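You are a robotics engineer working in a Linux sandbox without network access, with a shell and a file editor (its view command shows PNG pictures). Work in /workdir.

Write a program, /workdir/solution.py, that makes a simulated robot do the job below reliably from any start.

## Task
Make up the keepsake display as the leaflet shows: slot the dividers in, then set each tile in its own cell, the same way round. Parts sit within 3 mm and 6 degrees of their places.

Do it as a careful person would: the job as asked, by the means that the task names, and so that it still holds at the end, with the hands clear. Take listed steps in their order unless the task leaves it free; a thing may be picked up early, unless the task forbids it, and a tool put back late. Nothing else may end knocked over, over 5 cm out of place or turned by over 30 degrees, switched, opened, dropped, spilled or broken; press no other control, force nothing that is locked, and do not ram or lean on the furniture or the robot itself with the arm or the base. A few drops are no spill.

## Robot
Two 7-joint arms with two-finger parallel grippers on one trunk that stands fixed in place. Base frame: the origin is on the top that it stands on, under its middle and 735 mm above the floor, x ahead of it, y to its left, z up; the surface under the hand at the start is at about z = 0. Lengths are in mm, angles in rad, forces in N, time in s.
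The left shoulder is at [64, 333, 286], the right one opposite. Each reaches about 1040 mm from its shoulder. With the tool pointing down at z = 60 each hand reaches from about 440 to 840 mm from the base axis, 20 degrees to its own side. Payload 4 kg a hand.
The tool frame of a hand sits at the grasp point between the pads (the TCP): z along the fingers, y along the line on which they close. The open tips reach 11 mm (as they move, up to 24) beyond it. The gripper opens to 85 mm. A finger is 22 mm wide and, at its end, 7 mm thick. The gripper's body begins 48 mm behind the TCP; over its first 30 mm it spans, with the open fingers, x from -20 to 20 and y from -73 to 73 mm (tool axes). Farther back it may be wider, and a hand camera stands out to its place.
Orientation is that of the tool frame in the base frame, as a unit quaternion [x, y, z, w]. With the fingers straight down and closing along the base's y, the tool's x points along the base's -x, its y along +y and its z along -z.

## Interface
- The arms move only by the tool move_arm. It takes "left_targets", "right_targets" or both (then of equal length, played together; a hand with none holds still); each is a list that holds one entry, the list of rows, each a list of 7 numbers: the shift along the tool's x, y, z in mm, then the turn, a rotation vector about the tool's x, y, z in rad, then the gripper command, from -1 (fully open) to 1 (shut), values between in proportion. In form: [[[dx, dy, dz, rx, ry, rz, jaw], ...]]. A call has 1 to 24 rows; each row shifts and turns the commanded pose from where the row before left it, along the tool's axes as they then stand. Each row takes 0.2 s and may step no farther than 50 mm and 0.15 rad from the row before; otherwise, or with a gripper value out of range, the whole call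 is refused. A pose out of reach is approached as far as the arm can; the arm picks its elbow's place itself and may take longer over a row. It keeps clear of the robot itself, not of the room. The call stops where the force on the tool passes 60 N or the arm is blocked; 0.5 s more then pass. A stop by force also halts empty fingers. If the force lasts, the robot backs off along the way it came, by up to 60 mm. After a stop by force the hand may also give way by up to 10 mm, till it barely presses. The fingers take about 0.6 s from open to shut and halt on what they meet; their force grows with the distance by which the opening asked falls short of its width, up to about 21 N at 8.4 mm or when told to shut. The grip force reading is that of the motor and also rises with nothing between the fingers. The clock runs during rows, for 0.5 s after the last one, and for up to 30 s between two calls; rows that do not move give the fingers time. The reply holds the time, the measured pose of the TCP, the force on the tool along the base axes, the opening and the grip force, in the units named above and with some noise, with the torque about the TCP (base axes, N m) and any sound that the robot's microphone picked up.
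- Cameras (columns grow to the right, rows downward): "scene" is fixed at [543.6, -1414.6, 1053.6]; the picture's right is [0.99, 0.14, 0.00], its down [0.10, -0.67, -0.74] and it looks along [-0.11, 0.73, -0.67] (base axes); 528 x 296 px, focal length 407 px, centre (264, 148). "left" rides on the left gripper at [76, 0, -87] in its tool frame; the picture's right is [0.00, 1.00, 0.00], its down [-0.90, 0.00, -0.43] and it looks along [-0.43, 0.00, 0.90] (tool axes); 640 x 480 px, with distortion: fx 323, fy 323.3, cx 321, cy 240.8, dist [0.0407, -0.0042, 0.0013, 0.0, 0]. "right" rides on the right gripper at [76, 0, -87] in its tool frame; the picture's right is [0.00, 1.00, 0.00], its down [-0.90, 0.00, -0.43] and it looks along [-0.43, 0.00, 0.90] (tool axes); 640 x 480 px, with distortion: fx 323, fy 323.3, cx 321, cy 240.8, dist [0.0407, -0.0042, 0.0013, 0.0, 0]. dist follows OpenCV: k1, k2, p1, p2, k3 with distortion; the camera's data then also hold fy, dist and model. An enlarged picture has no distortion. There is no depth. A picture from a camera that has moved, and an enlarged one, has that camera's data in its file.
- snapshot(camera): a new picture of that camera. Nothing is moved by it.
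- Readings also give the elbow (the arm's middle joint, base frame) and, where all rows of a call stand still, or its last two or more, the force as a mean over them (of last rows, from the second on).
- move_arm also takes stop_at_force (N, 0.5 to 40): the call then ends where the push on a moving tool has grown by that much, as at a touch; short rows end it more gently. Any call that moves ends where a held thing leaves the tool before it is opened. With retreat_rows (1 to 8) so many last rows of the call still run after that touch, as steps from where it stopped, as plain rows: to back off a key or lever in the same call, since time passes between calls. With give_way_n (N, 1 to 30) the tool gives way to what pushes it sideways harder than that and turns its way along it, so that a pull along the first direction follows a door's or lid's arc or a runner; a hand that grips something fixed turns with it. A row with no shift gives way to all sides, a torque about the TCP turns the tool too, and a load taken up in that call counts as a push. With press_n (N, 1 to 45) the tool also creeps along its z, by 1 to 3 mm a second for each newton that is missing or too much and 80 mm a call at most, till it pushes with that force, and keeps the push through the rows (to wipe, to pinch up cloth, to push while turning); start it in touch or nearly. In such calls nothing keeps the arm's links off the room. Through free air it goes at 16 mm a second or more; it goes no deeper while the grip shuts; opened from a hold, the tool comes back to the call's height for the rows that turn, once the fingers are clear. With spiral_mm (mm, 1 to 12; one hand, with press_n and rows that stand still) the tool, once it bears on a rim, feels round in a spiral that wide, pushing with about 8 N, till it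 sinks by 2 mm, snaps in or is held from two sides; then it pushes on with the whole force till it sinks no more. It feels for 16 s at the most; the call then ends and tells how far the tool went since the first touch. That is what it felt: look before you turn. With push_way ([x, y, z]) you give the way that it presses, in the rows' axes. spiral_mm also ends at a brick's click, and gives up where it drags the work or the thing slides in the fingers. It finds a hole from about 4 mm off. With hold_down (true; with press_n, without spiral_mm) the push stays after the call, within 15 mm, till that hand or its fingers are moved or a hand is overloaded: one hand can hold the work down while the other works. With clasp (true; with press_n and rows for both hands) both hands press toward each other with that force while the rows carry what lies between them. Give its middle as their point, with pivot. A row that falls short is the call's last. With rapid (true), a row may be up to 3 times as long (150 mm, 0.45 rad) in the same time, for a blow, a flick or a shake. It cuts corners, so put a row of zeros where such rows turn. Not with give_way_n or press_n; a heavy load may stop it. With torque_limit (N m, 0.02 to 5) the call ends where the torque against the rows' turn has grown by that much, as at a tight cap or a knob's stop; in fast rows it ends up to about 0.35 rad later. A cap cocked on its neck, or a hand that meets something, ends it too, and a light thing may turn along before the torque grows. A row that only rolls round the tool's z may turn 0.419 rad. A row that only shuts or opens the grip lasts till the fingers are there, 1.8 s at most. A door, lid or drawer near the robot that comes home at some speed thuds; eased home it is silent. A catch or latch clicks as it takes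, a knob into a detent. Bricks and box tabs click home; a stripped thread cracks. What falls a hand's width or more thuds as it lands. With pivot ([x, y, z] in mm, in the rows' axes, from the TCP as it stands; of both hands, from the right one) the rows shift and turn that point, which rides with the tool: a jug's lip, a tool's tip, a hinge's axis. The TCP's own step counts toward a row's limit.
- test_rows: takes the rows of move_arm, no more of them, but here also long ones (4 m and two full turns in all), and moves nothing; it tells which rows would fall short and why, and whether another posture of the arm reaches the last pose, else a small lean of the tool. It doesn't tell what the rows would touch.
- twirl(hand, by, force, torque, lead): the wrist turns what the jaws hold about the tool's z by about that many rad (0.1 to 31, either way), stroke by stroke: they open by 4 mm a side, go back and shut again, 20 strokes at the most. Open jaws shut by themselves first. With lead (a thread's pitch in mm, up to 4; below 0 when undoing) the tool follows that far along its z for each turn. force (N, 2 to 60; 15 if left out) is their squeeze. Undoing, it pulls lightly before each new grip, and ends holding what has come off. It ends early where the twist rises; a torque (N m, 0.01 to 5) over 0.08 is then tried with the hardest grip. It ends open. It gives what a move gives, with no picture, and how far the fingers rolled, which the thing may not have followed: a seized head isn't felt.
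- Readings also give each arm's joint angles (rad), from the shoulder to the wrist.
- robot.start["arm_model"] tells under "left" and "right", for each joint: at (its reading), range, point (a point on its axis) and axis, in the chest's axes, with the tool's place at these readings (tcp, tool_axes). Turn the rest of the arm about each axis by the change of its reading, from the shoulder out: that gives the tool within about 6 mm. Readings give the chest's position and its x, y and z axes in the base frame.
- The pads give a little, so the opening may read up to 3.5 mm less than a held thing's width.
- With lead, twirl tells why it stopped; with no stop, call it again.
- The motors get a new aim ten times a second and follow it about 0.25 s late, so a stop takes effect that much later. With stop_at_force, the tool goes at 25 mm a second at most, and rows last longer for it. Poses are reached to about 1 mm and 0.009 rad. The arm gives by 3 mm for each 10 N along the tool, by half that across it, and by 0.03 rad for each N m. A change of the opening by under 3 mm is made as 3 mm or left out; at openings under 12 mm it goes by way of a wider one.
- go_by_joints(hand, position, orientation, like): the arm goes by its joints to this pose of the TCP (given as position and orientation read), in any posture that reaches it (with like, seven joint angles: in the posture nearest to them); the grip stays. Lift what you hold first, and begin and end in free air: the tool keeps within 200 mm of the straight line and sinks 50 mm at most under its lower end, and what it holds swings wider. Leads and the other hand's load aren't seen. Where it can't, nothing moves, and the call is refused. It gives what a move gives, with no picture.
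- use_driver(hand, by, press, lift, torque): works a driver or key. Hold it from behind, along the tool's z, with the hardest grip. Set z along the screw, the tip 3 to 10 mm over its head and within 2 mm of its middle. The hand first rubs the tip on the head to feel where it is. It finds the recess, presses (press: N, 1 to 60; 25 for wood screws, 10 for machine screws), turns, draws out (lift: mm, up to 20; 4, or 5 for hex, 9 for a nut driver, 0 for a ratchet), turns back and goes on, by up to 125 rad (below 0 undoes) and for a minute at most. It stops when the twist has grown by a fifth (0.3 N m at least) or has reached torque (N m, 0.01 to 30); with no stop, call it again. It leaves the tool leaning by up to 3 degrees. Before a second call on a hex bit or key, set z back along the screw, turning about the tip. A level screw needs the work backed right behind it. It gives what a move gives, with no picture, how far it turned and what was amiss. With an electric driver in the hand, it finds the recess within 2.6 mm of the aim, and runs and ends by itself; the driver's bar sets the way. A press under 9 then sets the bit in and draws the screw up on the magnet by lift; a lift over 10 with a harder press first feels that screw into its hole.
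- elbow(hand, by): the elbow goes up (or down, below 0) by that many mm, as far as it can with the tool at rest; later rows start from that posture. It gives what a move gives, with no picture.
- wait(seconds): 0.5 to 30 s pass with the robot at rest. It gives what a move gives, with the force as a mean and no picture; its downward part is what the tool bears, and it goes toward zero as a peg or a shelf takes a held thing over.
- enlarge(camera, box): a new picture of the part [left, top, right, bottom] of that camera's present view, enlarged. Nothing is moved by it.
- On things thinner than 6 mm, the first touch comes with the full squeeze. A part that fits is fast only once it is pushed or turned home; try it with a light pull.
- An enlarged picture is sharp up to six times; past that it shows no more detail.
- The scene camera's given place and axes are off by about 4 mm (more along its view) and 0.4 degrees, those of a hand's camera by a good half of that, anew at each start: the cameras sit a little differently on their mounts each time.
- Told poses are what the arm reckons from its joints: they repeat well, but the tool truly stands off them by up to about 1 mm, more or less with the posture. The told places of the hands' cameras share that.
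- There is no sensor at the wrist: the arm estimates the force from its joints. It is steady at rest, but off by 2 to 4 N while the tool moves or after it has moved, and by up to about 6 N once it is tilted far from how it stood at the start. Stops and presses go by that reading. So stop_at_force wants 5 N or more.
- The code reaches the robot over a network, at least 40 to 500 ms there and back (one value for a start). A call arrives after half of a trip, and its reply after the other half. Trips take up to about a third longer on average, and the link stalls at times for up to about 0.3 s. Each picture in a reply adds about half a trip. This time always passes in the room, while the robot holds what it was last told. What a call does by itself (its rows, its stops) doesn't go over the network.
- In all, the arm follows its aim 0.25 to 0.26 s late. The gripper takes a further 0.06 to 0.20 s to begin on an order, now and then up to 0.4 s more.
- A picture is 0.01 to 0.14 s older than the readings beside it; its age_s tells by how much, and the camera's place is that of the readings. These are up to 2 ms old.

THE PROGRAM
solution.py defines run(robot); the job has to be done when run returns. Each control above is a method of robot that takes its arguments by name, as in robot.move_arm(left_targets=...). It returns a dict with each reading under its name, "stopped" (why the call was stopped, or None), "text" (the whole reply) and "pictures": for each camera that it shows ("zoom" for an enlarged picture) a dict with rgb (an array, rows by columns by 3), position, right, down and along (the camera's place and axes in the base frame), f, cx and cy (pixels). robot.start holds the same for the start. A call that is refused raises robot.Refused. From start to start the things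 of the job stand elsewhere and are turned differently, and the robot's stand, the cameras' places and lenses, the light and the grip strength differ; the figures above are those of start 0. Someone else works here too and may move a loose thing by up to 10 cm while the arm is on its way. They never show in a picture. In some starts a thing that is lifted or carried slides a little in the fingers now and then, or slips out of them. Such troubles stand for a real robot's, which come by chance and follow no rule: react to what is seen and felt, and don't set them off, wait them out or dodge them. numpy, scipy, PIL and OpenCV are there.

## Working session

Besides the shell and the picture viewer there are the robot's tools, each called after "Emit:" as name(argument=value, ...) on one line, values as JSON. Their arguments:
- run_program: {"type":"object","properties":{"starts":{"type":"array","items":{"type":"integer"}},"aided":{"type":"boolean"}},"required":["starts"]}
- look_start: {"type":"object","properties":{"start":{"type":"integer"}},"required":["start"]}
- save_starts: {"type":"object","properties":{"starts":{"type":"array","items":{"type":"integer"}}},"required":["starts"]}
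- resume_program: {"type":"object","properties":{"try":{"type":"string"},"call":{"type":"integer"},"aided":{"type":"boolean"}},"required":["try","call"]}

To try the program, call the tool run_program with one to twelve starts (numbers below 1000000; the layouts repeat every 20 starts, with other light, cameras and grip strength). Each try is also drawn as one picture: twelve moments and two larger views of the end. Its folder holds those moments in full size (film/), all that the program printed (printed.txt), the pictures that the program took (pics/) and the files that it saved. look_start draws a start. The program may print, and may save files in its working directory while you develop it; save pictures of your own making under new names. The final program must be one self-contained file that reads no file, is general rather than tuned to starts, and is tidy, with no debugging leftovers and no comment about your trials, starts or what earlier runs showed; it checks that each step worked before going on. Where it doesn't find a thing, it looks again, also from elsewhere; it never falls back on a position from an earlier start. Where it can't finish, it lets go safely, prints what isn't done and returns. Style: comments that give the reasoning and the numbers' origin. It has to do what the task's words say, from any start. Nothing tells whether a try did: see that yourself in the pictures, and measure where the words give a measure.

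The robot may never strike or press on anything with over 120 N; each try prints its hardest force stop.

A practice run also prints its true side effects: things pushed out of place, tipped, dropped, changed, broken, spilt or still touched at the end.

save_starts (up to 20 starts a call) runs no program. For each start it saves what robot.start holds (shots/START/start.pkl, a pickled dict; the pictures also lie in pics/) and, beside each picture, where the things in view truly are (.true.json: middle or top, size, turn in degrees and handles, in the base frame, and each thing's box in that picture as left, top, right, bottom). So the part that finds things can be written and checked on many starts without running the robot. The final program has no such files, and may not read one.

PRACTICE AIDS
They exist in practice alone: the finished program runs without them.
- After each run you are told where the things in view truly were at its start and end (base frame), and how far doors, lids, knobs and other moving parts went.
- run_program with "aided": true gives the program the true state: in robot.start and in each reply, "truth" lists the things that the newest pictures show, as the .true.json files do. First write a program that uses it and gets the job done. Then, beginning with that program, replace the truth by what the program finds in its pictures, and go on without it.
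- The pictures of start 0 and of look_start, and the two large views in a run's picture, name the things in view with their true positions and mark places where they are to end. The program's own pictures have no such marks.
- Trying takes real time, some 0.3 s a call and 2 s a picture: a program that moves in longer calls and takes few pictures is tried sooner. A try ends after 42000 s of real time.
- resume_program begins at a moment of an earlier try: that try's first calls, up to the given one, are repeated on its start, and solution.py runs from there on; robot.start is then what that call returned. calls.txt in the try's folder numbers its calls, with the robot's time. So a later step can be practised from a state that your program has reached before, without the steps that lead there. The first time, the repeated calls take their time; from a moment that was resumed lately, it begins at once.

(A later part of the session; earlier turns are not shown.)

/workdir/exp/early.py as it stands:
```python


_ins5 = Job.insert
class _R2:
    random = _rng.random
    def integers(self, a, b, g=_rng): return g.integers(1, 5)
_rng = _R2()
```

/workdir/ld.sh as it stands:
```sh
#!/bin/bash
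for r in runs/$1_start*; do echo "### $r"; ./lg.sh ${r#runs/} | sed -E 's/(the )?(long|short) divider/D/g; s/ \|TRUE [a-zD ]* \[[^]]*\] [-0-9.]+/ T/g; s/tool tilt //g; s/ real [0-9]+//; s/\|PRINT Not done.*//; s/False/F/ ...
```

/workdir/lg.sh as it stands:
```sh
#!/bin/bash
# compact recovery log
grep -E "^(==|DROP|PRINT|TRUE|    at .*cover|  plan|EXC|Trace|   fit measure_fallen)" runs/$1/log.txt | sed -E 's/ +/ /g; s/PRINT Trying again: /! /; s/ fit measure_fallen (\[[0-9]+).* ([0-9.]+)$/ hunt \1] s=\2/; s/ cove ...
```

Emit:
run_program(starts=[0,6,8,11], aided=true)

```text
start 0: the program ran to its end; ended at 729 s after 367 calls; force stops 0; side effects: none; picture: runs/022_start0/film.png
truly, at the start (base frame, mm): long divider middle [110.0, -187.0, 21.0], turned -45.0 degrees; long divider middle [159.0, -138.0, 21.0], turned -45.0 degrees; short divider middle [209.0, -88.0, 21.0], turned -45.0 degrees; short divider middle [258.0, -39.0, 21.0], turned -45.0 degrees; cotton reel tile middle [361.0, -486.0, 28.0], turned 106.0 degrees; wooden house tile middle [663.0, -426.0, 26.0], turned 29.0 degrees; thimble tile middle [694.0, -494.0, 27.0], turned -40.0 degrees; wooden star tile middle [573.0, -361.0, 26.0], turned -45.0 degrees; holiday photo tile middle [436.0, -597.0, 24.0], turned -16.0 degrees; wooden heart tile middle [563.0, -700.0, 26.0], turned -135.0 degrees; paper rose tile middle [694.0, -616.0, 21.0], turned 55.0 degrees; toy block tile middle [802.0, -493.0, 24.0], turned -48.0 degrees; party cork tile middle [513.0, -488.0, 29.0], turned -6.0 degrees; keepsake display leaflet middle [575.0, -111.0, 133.0], turned -45.0 degrees; keepsake frame middle [385.0, -301.0, 24.0], turned -45.0 degrees; project board middle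 [385.0, -301.0, 10.0], turned -45.0 degrees
truly, at the end (base frame, mm): long divider middle [364.0, -321.0, 26.0], turned 135.0 degrees; long divider middle [407.0, -279.0, 26.0], turned -45.0 degrees; short divider middle [358.0, -273.0, 26.0], turned 45.0 degrees; short divider middle [413.0, -328.0, 26.0], turned -135.0 degrees; cotton reel tile middle [361.0, -486.0, 28.0], turned 106.0 degrees; wooden house tile middle [663.0, -426.0, 26.0], turned 29.0 degrees; thimble tile middle [694.0, -494.0, 27.0], turned -40.0 degrees; wooden star tile middle [573.0, -361.0, 26.0], turned -45.0 degrees; holiday photo tile middle [436.0, -597.0, 24.0], turned -16.0 degrees; wooden heart tile middle [563.0, -700.0, 26.0], turned -135.0 degrees; paper rose tile middle [694.0, -616.0, 21.0], turned 54.0 degrees; toy block tile middle [802.0, -493.0, 24.0], turned -48.0 degrees; party cork tile middle [513.0, -488.0, 29.0], turned -6.0 degrees
Not done: cotton reel, house, thimble, star, photo, heart, rose, toy block, cork.

start 6: the program ran to its end; ended at 720 s after 332 calls; force stops 0; side effects: none; picture: runs/022_start6/film.png
truly, at the start (base frame, mm): long divider middle [110.0, -187.0, 21.0], turned -45.0 degrees; long divider middle [159.0, -138.0, 21.0], turned -45.0 degrees; short divider middle [209.0, -88.0, 21.0], turned -45.0 degrees; short divider middle [258.0, -39.0, 21.0], turned -45.0 degrees; cotton reel tile middle [309.0, -466.0, 26.0], turned 162.0 degrees; wooden house tile middle [719.0, -395.0, 24.0], turned -180.0 degrees; thimble tile middle [680.0, -578.0, 27.0], turned 5.0 degrees; wooden star tile middle [580.0, -344.0, 26.0], turned -13.0 degrees; holiday photo tile middle [426.0, -612.0, 22.0], turned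 -5.0 degrees; wooden heart tile middle [603.0, -693.0, 24.0], turned -139.0 degrees; paper rose tile middle [787.0, -452.0, 22.0], turned 117.0 degrees; toy block tile middle [605.0, -464.0, 26.0], turned -68.0 degrees; party cork tile middle [494.0, -424.0, 29.0], turned -79.0 degrees; keepsake display leaflet middle [575.0, -111.0, 133.0], turned -45.0 degrees; keepsake frame middle [385.0, -301.0, 24.0], turned -45.0 degrees; project board middle [385.0, -301.0, 10.0], turned -45.0 degrees
truly, at the end (base frame, mm): long divider middle [407.0, -280.0, 26.0], turned 135.0 degrees; long divider middle [364.0, -322.0, 26.0], turned 135.0 degrees; short divider middle [358.0, -274.0, 26.0], turned 45.0 degrees; short divider middle [413.0, -329.0, 26.0], turned -135.0 degrees; cotton reel tile middle [309.0, -466.0, 26.0], turned 162.0 degrees; wooden house tile middle [720.0, -395.0, 24.0], turned -180.0 degrees; thimble tile middle [680.0, -578.0, 27.0], turned 5.0 degrees; wooden star tile middle [580.0, -344.0, 26.0], turned -13.0 degrees; holiday photo tile middle [426.0, -612.0, 22.0], turned -5.0 degrees; wooden heart tile middle [604.0, -693.0, 24.0], turned -139.0 degrees; paper rose tile middle [787.0, -452.0, 22.0], turned 117.0 degrees; toy block tile middle [605.0, -464.0, 26.0], turned -68.0 degrees; party cork tile middle [494.0, -424.0, 29.0], turned -79.0 degrees
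Not done: cotton reel, house, thimble, star, photo, heart, rose, toy block, cork.

start 8: the program ran to its end; ended at 736 s after 334 calls; force stops 0; side effects: none; picture: runs/022_start8/film.png
truly, at the start (base frame, mm): long divider middle [110.0, -187.0, 21.0], turned -45.0 degrees; long divider middle [159.0, -138.0, 21.0], turned -45.0 degrees; short divider middle [209.0, -88.0, 21.0], turned -45.0 degrees; short divider middle [258.0, -39.0, 21.0], turned -45.0 degrees; cotton reel tile middle [491.0, -522.0, 28.0], turned 70.0 degrees; wooden house tile middle [747.0, -542.0, 25.0], turned -25.0 degrees; thimble tile middle [706.0, -418.0, 27.0], turned -40.0 degrees; wooden star tile middle [573.0, -361.0, 26.0], turned -45.0 degrees; holiday photo tile middle [494.0, -646.0, 25.0], turned 161.0 degrees; wooden heart tile middle [596.0, -702.0, 24.0], turned -166.0 degrees; paper rose tile middle [785.0, -458.0, 23.0], turned -103.0 degrees; toy block tile middle [610.0, -472.0, 26.0], turned -144.0 degrees; party cork tile middle [509.0, -424.0, 29.0], turned -45.0 degrees; keepsake display leaflet middle [575.0, -111.0, 133.0], turned -45.0 degrees; keepsake frame middle [385.0, -301.0, 24.0], turned -45.0 degrees; project board middle [385.0, -301.0, 10.0], turned -45.0 degrees
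truly, at the end (base frame, mm): long divider middle [364.0, -321.0, 26.0], turned -45.0 degrees; long divider middle [407.0, -279.0, 26.0], turned -45.0 degrees; short divider middle [358.0, -272.0, 26.0], turned -135.0 degrees; short divider middle [413.0, -328.0, 26.0], turned -135.0 degrees; cotton reel tile middle [491.0, -522.0, 28.0], turned 70.0 degrees; wooden house tile middle [747.0, -542.0, 25.0], turned -25.0 degrees; thimble tile middle [706.0, -418.0, 27.0], turned -40.0 degrees; wooden star tile middle [573.0, -361.0, 26.0], turned -45.0 degrees; holiday photo tile middle [494.0, -646.0, 25.0], turned 161.0 degrees; wooden heart tile middle [596.0, -702.0, 24.0], turned -166.0 degrees; paper rose tile middle [785.0, -458.0, 23.0], turned -103.0 degrees; toy block tile middle [610.0, -472.0, 26.0], turned -144.0 degrees; party cork tile middle [509.0, -424.0, 29.0], turned -45.0 degrees
Not done: cotton reel, house, thimble, star, photo, heart, rose, toy block, cork.

start 11: the program ran to its end; ended at 1477 s after 495 calls; force stops 0; side effects: none; picture: runs/022_start11/film.png
truly, at the start (base frame, mm): long divider middle [110.0, -187.0, 21.0], turned -45.0 degrees; long divider middle [159.0, -138.0, 21.0], turned -45.0 degrees; short divider middle [209.0, -88.0, 21.0], turned -45.0 degrees; short divider middle [258.0, -39.0, 21.0], turned -45.0 degrees; cotton reel tile middle [468.0, -648.0, 24.0], turned -66.0 degrees; wooden house tile middle [686.0, -416.0, 26.0], turned -50.0 degrees; thimble tile middle [760.0, -458.0, 27.0], turned 126.0 degrees; wooden star tile middle [573.0, -361.0, 26.0], turned -45.0 degrees; holiday photo tile middle [451.0, -475.0, 26.0], turned 29.0 degrees; wooden heart tile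 middle [231.0, -504.0, 17.0], turned -93.0 degrees; paper rose tile middle [733.0, -535.0, 26.0], turned 130.0 degrees; toy block tile middle [689.0, -612.0, 23.0], turned -109.0 degrees; party cork tile middle [509.0, -424.0, 29.0], turned -45.0 degrees; keepsake display leaflet middle [575.0, -111.0, 133.0], turned -45.0 degrees; keepsake frame middle [385.0, -301.0, 24.0], turned -45.0 degrees; project board middle [385.0, -301.0, 10.0], turned -45.0 degrees
truly, at the end (base frame, mm): long divider middle [365.0, -322.0, 26.0], turned -45.0 degrees; long divider middle [407.0, -279.0, 26.0], turned 135.0 degrees; short divider middle [414.0, -328.0, 26.0], turned 45.0 degrees; short divider middle [358.0, -273.0, 26.0], turned -135.0 degrees; cotton reel tile middle [468.0, -648.0, 24.0], turned -66.0 degrees; wooden house tile middle [686.0, -416.0, 26.0], turned -50.0 degrees; thimble tile middle [760.0, -458.0, 27.0], turned 126.0 degrees; wooden star tile middle [573.0, -361.0, 26.0], turned -45.0 degrees; holiday photo tile middle [451.0, -475.0, 26.0], turned 29.0 degrees; wooden heart tile middle [231.0, -504.0, 17.0], turned -93.0 degrees; paper rose tile middle [733.0, -535.0, 26.0], turned 130.0 degrees; toy block tile middle [690.0, -612.0, 23.0], turned -109.0 degrees; party cork tile middle [509.0, -424.0, 29.0], turned -45.0 degrees
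Not done: cotton reel, house, thimble, star, photo, heart, rose, toy block, cork.
```

```bash
cd /workdir; ./ld.sh 022 | cut -c1-900
```

```text
### runs/022_start0
== D | left ('F', 4.0, 0.06, '5') |! dropped | hunt [18] s=0.86 | at [ 244 -182 27] tilt 88 c0.97 T 89 | left ('E', 24.1, 0.4, '0')
== D | left ('F', 4.0, 0.06, '5') |! dropped | hunt [34] s=0.65 | at [ 153 -224 23] tilt 58 c0.95 T 57 | left ('E', 22.5, 0.4, '0') |! D has to be turned up first. | right ('F', 4.0, 0.06, '5')
== D | left ('F', 4.0, 0.0, '0') |! dropped | hunt [52] s=0.83 | at [ 201 -109 11] tilt 89 c0.89 T 90 | left ('E', 24.0, 0.4, '0')
== D | right ('F', 4.0, 0.0, '0') |! dropped | hunt [68] s=0.87 | at [274 -57 17] tilt 91 c0.90 T 90 | right ('E', 24.1, 0.4, '0') |! D has to be taken another way. | right ('F', 4.0, 0.06, '5') 
### runs/022_start11
== D | left ('F', 4.0, 0.06, '5') |! dropped | hunt [18] s=0.76 | at [ 258 -181 27] tilt 90 c0.97 T 90 | right ('E', 24.0, 0.8, '0')
== D | left ('F', 4.0, 0.06, '5') |! dropped | hunt [34] s=0.59 | at [ 170 -209 11] tilt 114 c0.93 T 121 | left ('E', 23.5, 0.4, '0') |! D has moved. |! D was not found. | hunt [50] s=0.48 | at [ 169 -210 10] tilt 123 c0.92 T 121 |! D does not show round there. |! D was not found. | hunt [65] s=0.60 | at [ 171 -208 12] tilt 114 c0.92 T 121 | left ('E', 23.6, 0.4, '0') |! D has moved. |! D was not found. | hunt [81] s=0.60 | at [ 171 -208 14] tilt 112 c0.91 T 121 | left ('E', 23.8, 0.5, '0') |! D has to be turned up first. | hunt [87] s=0.77 | at [ 243 -217 11] tilt 91 c0.95 T 90 | right ('E', 24.1, 0.8, '0')
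== D | left ('F', 4.0, 0.0, '0') |! dropped | hunt [103] s=0.74 | at [270 -69 40] tilt 5 c0.78 T 5 | right ('F', 4.0, 0.06, '10')
== D | right ('F', 4.0, 0.06, '5') |! dropped | hunt [119] s=0.75 | at [ 282 -124 37] tilt 1 c0.82 T 0 | right ('F', 4.0, 1.31, '15') 
### runs/022_start6
== D | left ('F', 4.0, 0.06, '5') |! dropped | hunt [18] s=0.73 | at [ 157 -214 33] tilt 0 c0.35 | right ('F', 4.0, 1.87, '21')
== D | left ('F', 4.0, 0.06, '5') |! dropped | hunt [34] s=0.71 | at [ 260 -213 32] tilt 91 c0.96 T 92 | right ('E', 24.0, 0.8, '0')
== D | left ('F', 4.0, 0.0, '0') |! dropped | hunt [50] s=0.74 | at [ 212 -127 18] tilt 88 c0.89 T 90 | right ('E', 24.1, 0.7, '0')
== D | right ('F', 4.0, 0.0, '0') |! dropped | hunt [66] s=0.77 | at [261 -65 11] tilt 90 c0.89 T 90 | right ('E', 24.0, 0.4, '0') |! D has to be taken another way. | right ('F', 4.0, 0.06, '5') 
### runs/022_start8
== D | left ('F', 4.0, 0.06, '5') |! dropped |PRINT slid along [-7 0 -0] 0.64 -> 0.75 | hunt [18] s=0.75 | at [ 189 -163 41] tilt 5 c0.69 T 5 | right ('F', 4.0, 1.37, '15')
== D | left ('F', 4.0, 0.06, '5') |! dropped | hunt [34] s=0.77 | at [ 205 -257 32] tilt 0 c0.40 | right ('F', 4.0, 1.56, '18')
== D | left ('F', 4.0, 0.0, '0') |! dropped | hunt [50] s=0.77 | at [ 210 -104 20] tilt 92 c0.90 T 90 | right ('E', 24.1, 0.4, '0')
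== D | right ('F', 4.0, 0.0, '0') |! dropped | hunt [66] s=0.83 | at [252 -47 20] tilt 91 c0.90 T 90 | right ('E', 24.1, 0.4, '0') |! D has to be taken another way. | right ('F', 4.0, 0.06, '5') |PRINT NOT SEATED D 3 
```

```bash
cd /workdir && cat build.sh && wc -l src/* && ls runs | tail -20
```

```text
#!/bin/bash
# build.sh [dev]: concatenates the sources into solution.py
cd /workdir
if [ "$1" = dev ]; then cat src/*.py > solution.py; else cat src/[a-y]_*.py > solution.py; fi
python3 -m py_compile solution.py && wc -l solution.py
    91 src/a_head.py
    70 src/b_kin.py
   199 src/c_arm.py
   300 src/d_vis.py
   274 src/e_kit.py
   266 src/f_find.py
   123 src/g_plan.py
   670 src/h_job.py
   100 src/z_debug.py
  2093 total
019_start121
019_start123
019_start129
019_start132
019_start137
019_start138
020_start0
020_start11
020_start4
020_start8
021_start0
021_start11
021_start2
021_start4
021_start6
021_start8
022_start0
022_start11
022_start6
022_start8
```

```bash
cd /workdir && cat src/a_head.py src/b_kin.py src/c_arm.py
```

```text
"""Make up the keepsake display."""
import contextlib
import copy
import itertools
import operator

import cv2
import numpy as np
from scipy.ndimage import gaussian_filter
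from scipy.spatial.transform import Rotation
from scipy.stats import qmc

X_AXIS, Y_AXIS, UP = np.eye(3)
first_item = operator.itemgetter(0)     # options are tuples that begin with their cost or merit
support_of = operator.itemgetter(1)     # a fit is a pose and the share of its edges that the pictures bear out


# ---------------------------------------------------------------- poses (4 x 4 matrices, mm and rad)

def pose(place=(0, 0, 0), turn=(0, 0, 0)):
    """A pose from a place and a rotation vector or matrix."""
    T = np.eye(4)
    turn = np.asarray(turn, float)
    T[:3, :3] = turn if turn.ndim == 2 else cv2.Rodrigues(turn)[0]
    T[:3, 3] = place
    return T


def inv(T):
    return pose(-T[:3, :3].T @ T[:3, 3], T[:3, :3].T)


def apply(T, points):
    return np.asarray(points, float) @ T[:3, :3].T + T[:3, 3]


def rotvec(T):
    return Rotation.from_matrix(T[:3, :3]).as_rotvec()


def yaw_of(T):
    return np.arctan2(T[1, 0] - T[0, 1], T[0, 0] + T[1, 1])


def tilt_of(T):
    return np.arccos(np.clip(abs(T[2, 2]), 0, 1))


def flat(x, y, z, yaw):
    return pose((x, y, z), (0, 0, yaw))


def shifted(T, shift):
    return pose(shift) @ T


def backed(tool, distance):
    """A tool pose drawn back along its fingers."""
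    return tool @ pose((0, 0, -distance))


def at_height(T, z):
    return shifted(T, (0, 0, z - T[2, 3]))


def wrap(angle):
    return (angle + np.pi) % (2 * np.pi) - np.pi


def unit(v):
    v = np.asarray(v, float)
    return v / np.linalg.norm(v, axis=-1, keepdims=True)


def turn_between(a, b):
    """The rotation vector of the shortest turn from one unit vector to another."""
    return np.cross(a, b) / np.sinc(np.arccos(np.clip(a @ b, -1, 1)) / np.pi)


def gap(A, B):
    """Distance and angle between two poses."""
    return np.linalg.norm(A[:3, 3] - B[:3, 3]), np.linalg.norm(rotvec(inv(A) @ B))


FINGERS_DOWN = pose(turn=np.diag([-1.0, 1.0, -1.0]))


def downward(x, y, z, yaw, lean=0.0):
    """Tool pose with the fingers down; the camera then looks towards the heading `yaw`."""
    return flat(x, y, z, yaw) @ FINGERS_DOWN @ pose(turn=(0, lean, 0))


# ---------------------------------------------------------------- the arm's kinematics

class Chain:
    """The joint model that the robot gives. It is good to 6 mm, so it only serves to plan."""

    def __init__(self, start, side):
        model = start['arm_model'][side]
        chest = pose(start['chest position'], np.array(start['chest axes'], float).T)
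        self.at = np.array(model['at'])
        self.limits = np.array(model['range'])
        self.points = apply(chest, model['point'])
        self.axes = unit(np.array(model['axis']) @ chest[:3, :3].T)
        self.tool = chest @ pose(model['tcp'], Rotation.from_matrix(np.array(model['tool_axes']).T).as_matrix())
        self.shoulder = np.array([*self.points[0, :2], self.points[1, 2]])

    def forward(self, joints):
        """Tool pose and its Jacobian."""
        R, t = np.eye(3), np.zeros(3)
        axes, points = np.empty((7, 3)), np.empty((7, 3))
        for i, change in enumerate(joints - self.at):
            axes[i], points[i] = R @ self.axes[i], R @ self.points[i] + t
            R = R @ cv2.Rodrigues(self.axes[i] * change)[0]
            t = points[i] - R @ self.points[i]
        T = pose(t, R) @ self.tool
        return T, np.vstack([np.cross(axes, T[:3, 3] - points).T, axes.T])

    def elbow(self, joints):
        lift, heading = joints[1], joints[0] * np.sign(self.axes[0, 2])
        return self.shoulder + UPPER_ARM * np.array([np.sin(lift) * np.cos(heading), np.sin(lift) * np.sin(heading),
                                                     np.cos(lift)])

    def solve(self, T):
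        """Joint angles with the elbow up (third joint at 0), or None if the pose is out of reach."""
        wrist = T[:3, 3] - WRIST_TO_TCP * T[:3, 2] - self.shoulder
        reach = np.linalg.norm(wrist)
        if not 200 < reach < UPPER_ARM + FOREARM - 2:
            return None
        bend = np.arccos((reach ** 2 - UPPER_ARM ** 2 - FOREARM ** 2) / (2 * UPPER_ARM * FOREARM))
        lift = np.arccos(wrist[2] / reach) - np.arctan2(FOREARM * np.sin(bend), UPPER_ARM + FOREARM * np.cos(bend))
        q = np.array([np.arctan2(wrist[1], wrist[0]) * np.sign(self.axes[0, 2]), lift, 0, bend,
                      0, max(np.pi - lift - bend, 0.3), 0])
        S, J = self.forward(q)
        q[6] = wrap(yaw_of(T @ inv(S))) * np.sign(J[5, 6])
        free = [0, 1, 3, 4, 5, 6]
        for _ in range(20):
            S, J = self.forward(q)
            miss = np.r_[T[:3, 3] - S[:3, 3], cv2.Rodrigues(T[:3, :3] @ S[:3, :3].T)[0].ravel()]
            if np.abs(miss[:3]).max() < 1 and np.abs(miss[3:]).max() < 0.005:
                return wrap(q)
            step = np.linalg.lstsq(J[:, free], miss, rcond=None)[0]
            q[free] += step * min(1, 0.5 / np.abs(step).max())
        return None

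    def strain(self, T):
        """0 for an easy pose, growing as a joint nears a stop or a singular posture; inf out of reach."""
        q = self.solve(T)
        if q is None:
            return np.inf
        # For each danger: the room that is left, and the room from which on it is of no concern.
        room = np.array([(self.limits[3, 1] - q[3] - 0.02, 0.15), (q[3] - 0.25, 0.45),
                         (self.limits[6, 1] - abs(q[6]) - 0.15, 0.5), (q[5] - 0.15, 0.3),
                         (self.limits[5, 1] - q[5] - 0.1, 0.3), (1.3 - abs(q[4]), 0.8)])
        if room[:, 0].min() < 0:
            return np.inf
        return float((np.clip(1 - room[:, 0] / room[:, 1], 0, 1) ** 2).sum())


# Link lengths: the distances between the joints' points in robot.start["arm_model"].
UPPER_ARM, FOREARM, WRIST_TO_TCP = 420.8, 314.3, 309.5


# ---------------------------------------------------------------- moving a hand

OPEN = 85.0
RELEASE = 7.0       # the jaws let go by this much: clear of the part, and still clear of a cell's walls


class Trouble(Exception):
    """A step went wrong in a way that its caller has to mend."""


class Lost(Trouble):
    """A part has to be looked for anew."""


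class Hand:
    """One arm: keeps its commanded and measured pose and turns target poses into rows."""

    def __init__(self, robot, side):
        self.robot, self.side = robot, side
        self.chain = Chain(robot.start, side)
        self.jaw = -1.0
        self.read(robot.start)
        self.aim = self.now.copy()
        self.lens = robot.start['pictures'][side]
        self.camera = inv(self.now) @ told_camera(self.lens)    # as told, in the tool's frame
        self.mount = np.eye(4)                                  # its true seat, in its told frame
        self.balance = None                                     # its colour gains in its last picture
        self.frame = None                                       # the frame's pose as this hand measures it
        self.held = None                                        # the pose of the part it has taken, tool frame
        self.strength = 32.0                                    # the full squeeze (N), until one has been read

    def read(self, reply):
        get = lambda name: reply[f'{self.side}_{name}']
        self.now = pose(get('position'), Rotation.from_quat(get('orientation')).as_matrix())
        self.joints = np.array(get('joint angles'), float)
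        self.force = np.array(get('contact_force'), float)
        self.opening = float(get('opening'))
        self.grip_force = float(get('grip_force'))
        self.stopped = reply['stopped']
        self.text = reply['text']

    def spin_to(self, start, goal):
        """The turn about the vertical from start to goal, the way round that the last joint allows."""
        spin = wrap(yaw_of(goal @ inv(start)))
        a, b = self.chain.solve(start), self.chain.solve(goal)
        if a is None or b is None:
            return spin
        sense = np.sign(self.chain.forward(a)[1][5, 6])
        roll = a[6] if start is not self.aim else self.joints[6] + wrap(a[6] - self.joints[6])
        by_joint = sense * (b[6] - roll) + np.sign(self.chain.axes[0, 2]) * (b[0] - a[0])
        return by_joint + wrap(spin - by_joint)

    def path(self, goals, step):
        """Poses from the present aim through the goals, each within a row's limits of the one before.

        The tool goes round the shoulder, and its lean changes apart from its spin, so that
        the wrist stays in reach on the way if it is in reach at both ends.
        """
        poses, start = [], self.aim
        for goal in goals:
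            first, last = self.polar(start), self.polar(goal)
            change = last - first
            change[1], change[3] = wrap(change[1]), wrap(change[3])
            if abs(change[3]) > 0.1:
                change[3] += 2 * np.pi * round((self.spin_to(start, goal) - change[3]) / (2 * np.pi))
            length = np.linalg.norm([change[0], change[1] * max(first[0], last[0]), change[2]])
            turn = np.hypot(change[3], np.linalg.norm(change[4:]))
            count = int(np.ceil(max(length / step, turn / 0.14, 1e-6)))
            for part in np.arange(1, count + 1) / count:
                radius, bearing, z, yaw, *lean = first + part * change
                x, y = self.chain.shoulder[:2] + radius * np.array([np.cos(bearing), np.sin(bearing)])
                poses.append(pose((x, y, z), (*lean, 0)) @ downward(0, 0, 0, yaw))
            start = goal
        return poses

    def polar(self, T):
        """A pose as radius, bearing and height round the shoulder, spin, and lean about the base's x and y."""
        x, y = T[:2, 3] - self.chain.shoulder[:2]
        lean = turn_between(-UP, T[:3, 2])
        yaw = yaw_of(pose(turn=-lean) @ T @ FINGERS_DOWN)
        return np.array([np.hypot(x, y), np.arctan2(y, x), T[2, 3], yaw, lean[0], lean[1]])

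    def send(self, rows, **options):
        self.read(self.robot.move_arm(**{f'{self.side}_targets': [rows]}, **options))

    def move(self, *goals, step=45.0, opening=None, **options):
        """Go through the goals. True if the hand got there unhindered."""
        if opening is not None:
            self.jaw = float(np.clip(1 - opening / 42.5, -1, 1))
        poses = self.path(goals, step)
        for first in range(0, len(poses), 24):
            starts = [self.aim, *poses[first:first + 24]]
            changes = [inv(a) @ b for a, b in zip(starts, starts[1:])]
            rows = np.array([[*change[:3, 3], *rotvec(change), self.jaw] for change in changes])
            self.aim = starts[-1]
            self.send(rows.tolist(), **options)
            if self.stopped:
                # The commanded pose then lies on the rows' line, as far along as the tool got.
                line = [T @ pose(part * row[:3], part * row[3:6]) for T, row in zip(starts, rows)
                        for part in np.linspace(0, 1, 16)]
                self.aim = min(line, key=lambda T: np.dot(gap(T, self.now), (1, 100)))
            far, turned = gap(self.aim, self.now)
            if far > 6 or turned > 0.05 or 'commanded pose is now the measured' in str(self.stopped):
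                self.aim = self.now.copy()
                return False
            if self.stopped:
                return False
        return True

    def line_up(self, goal, points):
        """Bring these points of the tool over where the goal has them, more finely than one move does."""
        self.move(goal, step=8.0)
        for _ in range(3):
            if self.stopped or np.abs(apply(self.now, points) - apply(goal, points))[:, :2].max() < 0.65:
                break
            # Half of the miss is put down to a lasting error, which all later moves then make up for.
            self.aim = shifted(self.aim, 0.5 * (self.now - self.aim)[:3, 3] * (1, 1, 0))
            # The arm passes over changes of aim under a millimetre, so the hand bobs up and comes anew.
            self.move(shifted(goal, (0, 0, 3)), goal)
        return not self.stopped and gap(self.now, goal)[0] < 4

    def set_jaws(self, *openings):
        """Drive the jaws to these openings in turn."""
        commands = [float(np.clip(1 - opening / 42.5, -1, 1)) for opening in openings]
        self.jaw = commands[-1]
        self.send([[0, 0, 0, 0, 0, 0, command] for command in commands + [self.jaw]])

    def grasp(self, width):
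        """Close on something of about this width. True if it is there.

        The squeeze is about a tenth of the full one for each mm asked under the width. A keepsake may
        crack under the full squeeze, so the jaws step up to it and stop at 10 to 12 N. Thin things get
        the full squeeze anyway, which tells how strong it is.
        """
        if width < 6:
            self.set_jaws(0)
            self.strength = self.grip_force if self.holding() else self.strength
        else:
            last = width - np.clip(110 / max(self.strength, 1), 3.1, 4.0)
            self.set_jaws(last + 6.2, last + 3.1, last)
        return self.holding() and abs(self.opening - width) < 3

    def holding(self):
        return self.opening > 42.5 * (1 - self.jaw) + 1.2

    def solids(self):
        return [solid.placed(self.now, 1.2) for solid in finger_solids(self.opening)]

    def body(self, joints=None):
        """Balls that stand for the whole arm, as it is now or with these joint angles."""
        joints = self.joints if joints is None else joints
        T = self.chain.forward(joints)[0]
        ends = [self.chain.shoulder, self.chain.elbow(joints), T[:3, 3] - WRIST_TO_TCP * T[:3, 2]]
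        links = np.vstack([np.linspace(a, b, 7) for a, b in zip(ends, ends[1:])])
        return np.vstack([hand_balls(T, OPEN), np.c_[links, [60] * len(links)]])

    def picture(self, points=None, margin=15.0):
        """A view from this hand's camera: the whole of it, or enlarged round the given points."""
        if points is None:
            shot = self.robot.snapshot(camera=self.side)['pictures'][self.side]
        else:
            local = apply(inv(self.now @ self.camera @ self.mount), points)
            depth = np.maximum(local[:, 2:], 20)
            pixels = local[:, :2] / depth * self.lens['f'] + (self.lens['cx'], self.lens['cy'])
            size = np.array(self.lens['rgb'].shape[1::-1])
            pad = margin * self.lens['f'] / depth
            low, high = np.clip((pixels - pad).min(0), 0, size), np.clip((pixels + pad).max(0), 0, size)
            half = size / 2 * np.clip(((high - low) / size).max(), 1 / 5, 1)
            middle = np.clip((low + high) / 2, half, size - half)
            box = [int(round(v)) for v in (*(middle - half), *(middle + half))]
            shot = self.robot.enlarge(camera=self.side, box=box)['pictures']['zoom']
        view = View(shot, self.mount, self.balance)
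        self.balance = view.balance
        # The camera's axes are told more finely than the tool's quaternion, so they refine the reading.
        self.now = pose(self.now[:3, 3], (view.told @ inv(self.camera))[:3, :3])
        view.blockers = self.solids()
        return view

    def swing(self, T):
        """Go by the joints, which also brings the elbow back up. Only for high in free air."""
        joints = self.chain.solve(T)
        if joints is None:
            return False
        try:
            self.read(self.robot.go_by_joints(
                hand=self.side, position=T[:3, 3].tolist(), like=joints.tolist(),
                orientation=Rotation.from_matrix(T[:3, :3]).as_quat().tolist()))
        except self.robot.Refused:
            return False
        arrived = gap(T, self.now)[0] < 4 and not self.stopped
        self.aim = T.copy() if arrived else self.now.copy()
        return arrived


def told_camera(picture):
    axes = np.array([picture['right'], picture['down'], picture['along']], float).T
    return pose(picture['position'], Rotation.from_matrix(axes).as_matrix())
```

```bash
cd /workdir && cat src/d_vis.py
```

```text
# ---------------------------------------------------------------- pictures and shapes

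GAMMA = 2.2


class View:
    """A picture and the pose of the camera that took it."""

    def __init__(self, picture, mount=np.eye(4), balance=None):
        self.image = picture['rgb'].astype(np.float32)
        self.light = 255 * (self.image / 255) ** np.float32(GAMMA)
        self.balance = balance_of(self.light, balance)
        self.told = told_camera(picture)
        self.pose = self.told @ mount
        self.focal = np.array([picture['f'], picture.get('fy', picture['f'])])
        self.centre = np.array([picture['cx'], picture['cy']])
        self.lens = np.array(picture.get('dist', np.zeros(5)), float)
        self.blockers = []          # solids, in the base frame, that hide what lies behind them

    @property
    def eye(self):
        return self.pose[:3, 3]

    def behind(self, solids):
        """The same view, with these solids in the way as well."""
        view = copy.copy(self)
        view.blockers = self.blockers + solids
        return view

    def project(self, points):
        local = (points - self.eye) @ self.pose[:3, :3]
        xy = np.clip(local[..., :2] / np.maximum(local[..., 2:], 1e-3), -2, 2)
        if self.lens.any():
            k1, k2, p1, p2, k3 = self.lens
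            x, y = xy[..., 0], xy[..., 1]
            r2 = x * x + y * y
            grow = 1 + r2 * (k1 + r2 * (k2 + r2 * k3))
            xy = np.stack([x * grow + 2 * p1 * x * y + p2 * (r2 + 2 * x * x),
                           y * grow + 2 * p2 * x * y + p1 * (r2 + 2 * y * y)], -1)
        return xy * self.focal + self.centre

    def shows(self, points, border=3):
        pixels = self.project(points)
        seen = ((pixels > border) & (pixels < np.array(self.image.shape[1::-1]) - 1 - border)).all(-1)
        for solid in self.blockers:
            seen &= ~solid.hides(points, self.eye)
        return seen

    def colours(self, points, linear=False):
        """The picture's colour at each point of a (rows, columns, 3) array of points."""
        pixels = self.project(points).astype(np.float32)
        return cv2.remap(self.light if linear else self.image, pixels, None, cv2.INTER_LINEAR, borderMode=cv2.BORDER_REPLICATE)

    def area_of(self, points):
        """Which pixels the convex body with these corners covers."""
        outline = cv2.convexHull(self.project(points).astype(np.int32))
        return cv2.fillConvexPoly(np.zeros(self.image.shape[:2], np.uint8), outline, 1) > 0

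    def pixel_size(self, point):
        """Width in mm of a pixel at this point."""
        return abs((point - self.eye) @ self.pose[:3, 2]) / self.focal[0]


class Solid:
    """A convex body: the points x with normals @ x <= offsets."""

    def __init__(self, normals, offsets):
        self.normals, self.offsets = np.array(normals, float), np.array(offsets, float)

    @classmethod
    def prism(cls, outline, bottom, top):
        ways = np.arange(16) * np.pi / 8
        sides = np.c_[np.cos(ways), np.sin(ways), 0 * ways]
        return cls([*sides, UP, -UP], [*(np.asarray(outline) @ sides[:, :2].T).max(0), top, -bottom])

    @classmethod
    def box(cls, low, high):
        return cls([*np.eye(3), *-np.eye(3)], [*high, *-np.array(low, float)])

    def placed(self, T, grow=0.0):
        normals = self.normals @ T[:3, :3].T
        return Solid(normals, self.offsets + normals @ T[:3, 3] + grow)

    def holds(self, points):
        return (points @ self.normals.T <= self.offsets).all(-1)

    def hides(self, points, eye):
        """Whether the line from each point to the eye passes through the body."""
        room = self.offsets - points @ self.normals.T
        rate = (eye - points) @ self.normals.T
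        reached = room / np.where(np.abs(rate) < 1e-9, 1e-9, rate)
        enters = np.where(rate < 0, reached, 0).max(-1)
        leaves = np.where(rate >= 0, reached, 1).min(-1)
        return np.maximum(enters, 0) < np.minimum(leaves, 1)


class Shape:
    """What a camera can see of a thing: points along its edges and painted lines, and its bodies."""

    def __init__(self, spacing):
        self.spacing = spacing
        self.points, self.ways, self.faces = np.zeros((0, 3)), np.zeros((0, 3)), np.zeros((0, 2, 3))
        self.painted, self.tags = np.zeros(0, bool), np.zeros(0, int)
        self.bodies = []        # (solid, tags of the edges that it can hide)

    def edge(self, a, b, face, other_face, tag, painted=False, count=None):
        a, b = np.array(a, float), np.array(b, float)
        count = count or max(1, round(np.linalg.norm(b - a) / self.spacing))
        part = (np.arange(count)[:, None] + 0.5) / count
        self.points = np.vstack([self.points, a + part * (b - a)])
        self.ways = np.vstack([self.ways, np.tile(unit(b - a), (count, 1))])
        self.faces = np.vstack([self.faces, np.tile([face, other_face], (count, 1, 1))])
        self.painted = np.r_[self.painted, [painted] * count]
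        self.tags = np.r_[self.tags, [tag] * count]

    def loop(self, outline, z, tag, face=UP, walled=False, painted=False):
        """The edges of a level outline that runs anticlockwise. If walled, they also show from the side."""
        corners = np.c_[outline, np.full(len(outline), z)]
        for a, b in zip(corners, np.roll(corners, -1, 0)):
            self.edge(a, b, face, unit(np.cross(b - a, UP)) if walled else face, tag, painted)

    def facing(self, T, eye):
        """Which points the thing itself lets an eye see."""
        eye = apply(inv(T), eye)
        seen = (np.einsum('nkj,nj->nk', self.faces, unit(eye - self.points)).max(1) > 0.12)
        for solid, tags in self.bodies:
            seen &= ~(np.isin(self.tags, tags) & solid.hides(self.points, eye))
        return seen

    def visible(self, T, view):
        return self.facing(T, view.eye) & view.shows(apply(T, self.points))


def rectangle(width, depth):
    return np.array([(-1, -1), (1, -1), (1, 1), (-1, 1)]) * (width / 2, depth / 2)


def circle(radius, corners=24):
    angles = np.arange(corners) * 2 * np.pi / corners
    return radius / np.cos(np.pi / corners) * np.c_[np.cos(angles), np.sin(angles)]


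# ---------------------------------------------------------------- fitting a shape to pictures

class Marks:
    """For each visible point of a shape: how far across its edge the picture shows likely edges (mm)."""

    KEPT = 4

    def __init__(self, shape, T, view, reach):
        self.index = np.flatnonzero(shape.visible(T, view))
        points = apply(T, shape.points[self.index])
        ways = shape.ways[self.index] @ T[:3, :3].T
        self.across = unit(np.cross(ways, points - view.eye))
        self.by_thing = np.c_[self.across, np.cross(points - T[:3, 3], self.across)]
        self.by_camera = -np.c_[self.across, np.cross(points - view.eye, self.across)]
        self.offsets = self.strengths = np.zeros((len(points), self.KEPT))
        if not len(points):
            return
        pixel = view.pixel_size(points.mean(0))
        pitch = max(0.7 * pixel, reach / 40)
        steps = pitch * np.arange(-int(reach / pitch) - 6, int(reach / pitch) + 7)
        lines = points[:, None] + steps[:, None] * self.across[:, None]
        along = np.linspace(-0.4, 0.4, 5) * shape.spacing
        profile = sum(view.colours(lines + s * ways[:, None], True) for s in along) / len(along)
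        # Contrast is judged against the brightness nearby, so that dim pictures and shade count alike.
        level = np.sqrt(cv2.blur(profile.mean(2), (9, 1)) + 10)
        smooth = cv2.GaussianBlur(profile, (7, 1), 1.2)
        width = max(2, round(0.7 / pitch))
        plain = cv2.morphologyEx(smooth, cv2.MORPH_OPEN, np.ones((1, 2 * width + 1), np.uint8))   # less thin pale lines
        response = np.linalg.norm(np.roll(plain, -1, 1) - np.roll(plain, 1, 1), axis=2)
        painted = shape.painted[self.index]
        if painted.any():
            pale = smooth[painted].min(2)
            response[painted] = 1.5 * (pale - (np.roll(pale, width, 1) + np.roll(pale, -width, 1)) / 2)
        response /= level
        before, after = np.roll(response, 1, 1), np.roll(response, -1, 1)
        peaks = np.where((response > before) & (response >= after) & (np.abs(steps) <= reach), response, 0)
        best = np.argsort(-peaks, 1)[:, :self.KEPT]
        take = lambda values: np.take_along_axis(values, best, 1)
        bend = np.minimum(take(before + after - 2 * response), -1e-6)
        self.offsets = steps[best] + pitch * np.clip(0.5 * take(before - after) / bend, -0.5, 0.5)
        height = np.maximum(take(peaks), 0)
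        self.strengths = height ** 2 / (height ** 2 + np.maximum(0.5, 0.25 * height[:, :1]) ** 2)

    def match(self, moved, width):
        """For each point, shifted across by `moved`: the miss to its best mark and that mark's weight."""
        miss = self.offsets - moved[:, None]
        weight = self.strengths * np.exp(-0.5 * (miss / width) ** 2)
        best = weight.argmax(1)[:, None]
        return np.take_along_axis(miss, best, 1)[:, 0], np.take_along_axis(weight, best, 1)[:, 0]


def nudged(T, change):
    """T shifted by change[:3] and turned about its own origin by change[3:], both in the base's axes."""
    return pose(T[:3, 3] + change[:3], cv2.Rodrigues(np.asarray(change[3:], float))[0] @ T[:3, :3])


def polish(shape, T, views, spread, widths=(0.8, 0.5, 0.3)):
    """Least-squares fit to the nearest edges. `spread` says how far each of the six freedoms may go.

    Returns the pose and the share of the visible edges that the pictures bear out.
    """
    total, support = np.zeros(6), 0.0
    for width in widths:
        marks = [Marks(shape, T, view, 3 * width + 0.5) for view in views]
        change = np.zeros(6)
        for _ in range(4):
            A = np.diag(1.0 / np.square(spread))
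            b = -A @ (total + change)
            weights = []
            for m, view in zip(marks, views):
                own = max(width, 0.6 * view.pixel_size(T[:3, 3]))
                miss, weight = m.match(m.by_thing @ change, own)
                weights.append(weight)
                A += (m.by_thing.T * weight) @ m.by_thing / own ** 2
                b += (m.by_thing.T * weight) @ miss / own ** 2
            change += np.linalg.solve(A, b)
        T, total = nudged(T, change), total + change
        weights = np.concatenate(weights)
        support = weights.sum() / (len(weights) + 5)
    return T, support


RANDOM = np.random.default_rng(0)
DRAWS = RANDOM.standard_normal((6, 300, 6))


def search(shape, T, views, spread, reach):
    """The pose near T whose edges agree best with the pictures, by ever narrower random draws."""
    marks = [Marks(shape, T, view, reach) for view in views]
    lever = np.vstack([m.by_thing for m in marks]).astype(np.float32)
    if len(lever) < 8:
        return T, 0.0
    offsets = np.vstack([m.offsets for m in marks]).astype(np.float32)
    strengths = np.vstack([m.strengths for m in marks]).astype(np.float32)
    least = max(0.5, views[0].pixel_size(T[:3, 3]))
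    mean, root = np.zeros(6), np.diag(spread)
    for draws, width in zip(DRAWS, np.geomspace(max(reach / 4, least), least, len(DRAWS))):
        changes = np.vstack([mean, mean + draws @ root.T])
        miss = (offsets - (changes.astype(np.float32) @ lever.T)[:, :, None]) / np.float32(width)
        score = (strengths / (1 + miss * miss)).max(2).mean(1) - 0.004 * ((changes / spread) ** 2).sum(1)
        best = changes[np.argsort(-score)[:25]]
        mean = best[:10].mean(0)
        root = np.linalg.cholesky(1.5 * np.cov(best.T) + np.diag(np.square(spread)) * 0.004)
    return nudged(T, mean), score.max()


def fit(shape, T, views, spread, reach):
    T, _ = search(shape, T, views, spread, reach)
    return polish(shape, T, views, spread)


def freedom(shift, rise, tilt, turn):
    return np.array([shift, shift, rise, tilt, tilt, turn], float)


def fit_from_afar(shape, T, view):
    """The pose of a level thing, from a guess that may be further off than its edges lie apart."""
    best = (T, 0.0)
    for shift in sorted(itertools.product(range(-10, 11, 5), range(-10, 11, 5), (-6, 0, 6)), key=np.linalg.norm):
        if best[1] < 0.8:
            best = max(best, fit(shape, shifted(T, shift), [view], freedom(3, 3, 0.001, 0.03), 7), key=support_of)
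    return best[0]


def fit_with_mount(shape, T, views):
    """Fit a level thing at T's height and the camera's true seat on the hand to views from several sides."""
    # A camera that sits off shows the thing off by as much the other way: that gives a first guess at both.
    seen = [fit_from_afar(shape, T, view) for view in views]
    x, y, *seat = np.linalg.lstsq(np.vstack([np.c_[X_AXIS, Y_AXIS, -view.told[:3, :3]] for view in views]),
                                  np.ravel([S[:3, 3] - T[2, 3] * UP for S in seen]), rcond=None)[0]
    T, mount = flat(x, y, T[2, 3], yaw_of(seen[0])), pose(seat)
    # The cameras sit off by a few mm and 0.25 degrees; the arm adds about 0.3 mm to each view.
    size = 12 + 3 * len(views)
    prior = np.r_[freedom(8, 0.3, 0.002, 0.05), [3] * 3, [0.005] * 3, [0.3] * (size - 12)] ** -2.0
    total = np.zeros(size)
    for width in (2.0, 1.2, 0.8, 0.5, 0.3):
        found = []
        for i, view in enumerate(views):
            view.pose = shifted(view.told @ mount, total[12 + 3 * i:15 + 3 * i])
            m = Marks(shape, T, view, 3 * width + 0.5)
            J = np.zeros((len(m.index), size))
            J[:, :6] = m.by_thing
            J[:, 6:12] = m.by_camera @ np.kron(np.eye(2), view.pose[:3, :3])
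            J[:, 12 + 3 * i:15 + 3 * i] = m.by_camera[:, :3]
            found.append((m, J))
        change = np.zeros(size)
        for _ in range(5):
            A, b, shares = np.diag(prior), -prior * (total + change), []
            for m, J in found:
                miss, weight = m.match(J @ change, width)
                A += (J.T * weight) @ J / width ** 2
                b += (J.T * weight) @ miss / width ** 2
                shares.append(weight.sum() / (len(weight) + 5))
            change += np.linalg.solve(A, b)
        T, mount, total = nudged(T, change[:6]), mount @ pose(change[6:9], change[9:12]), total + change
    return T, mount, min(shares)
```

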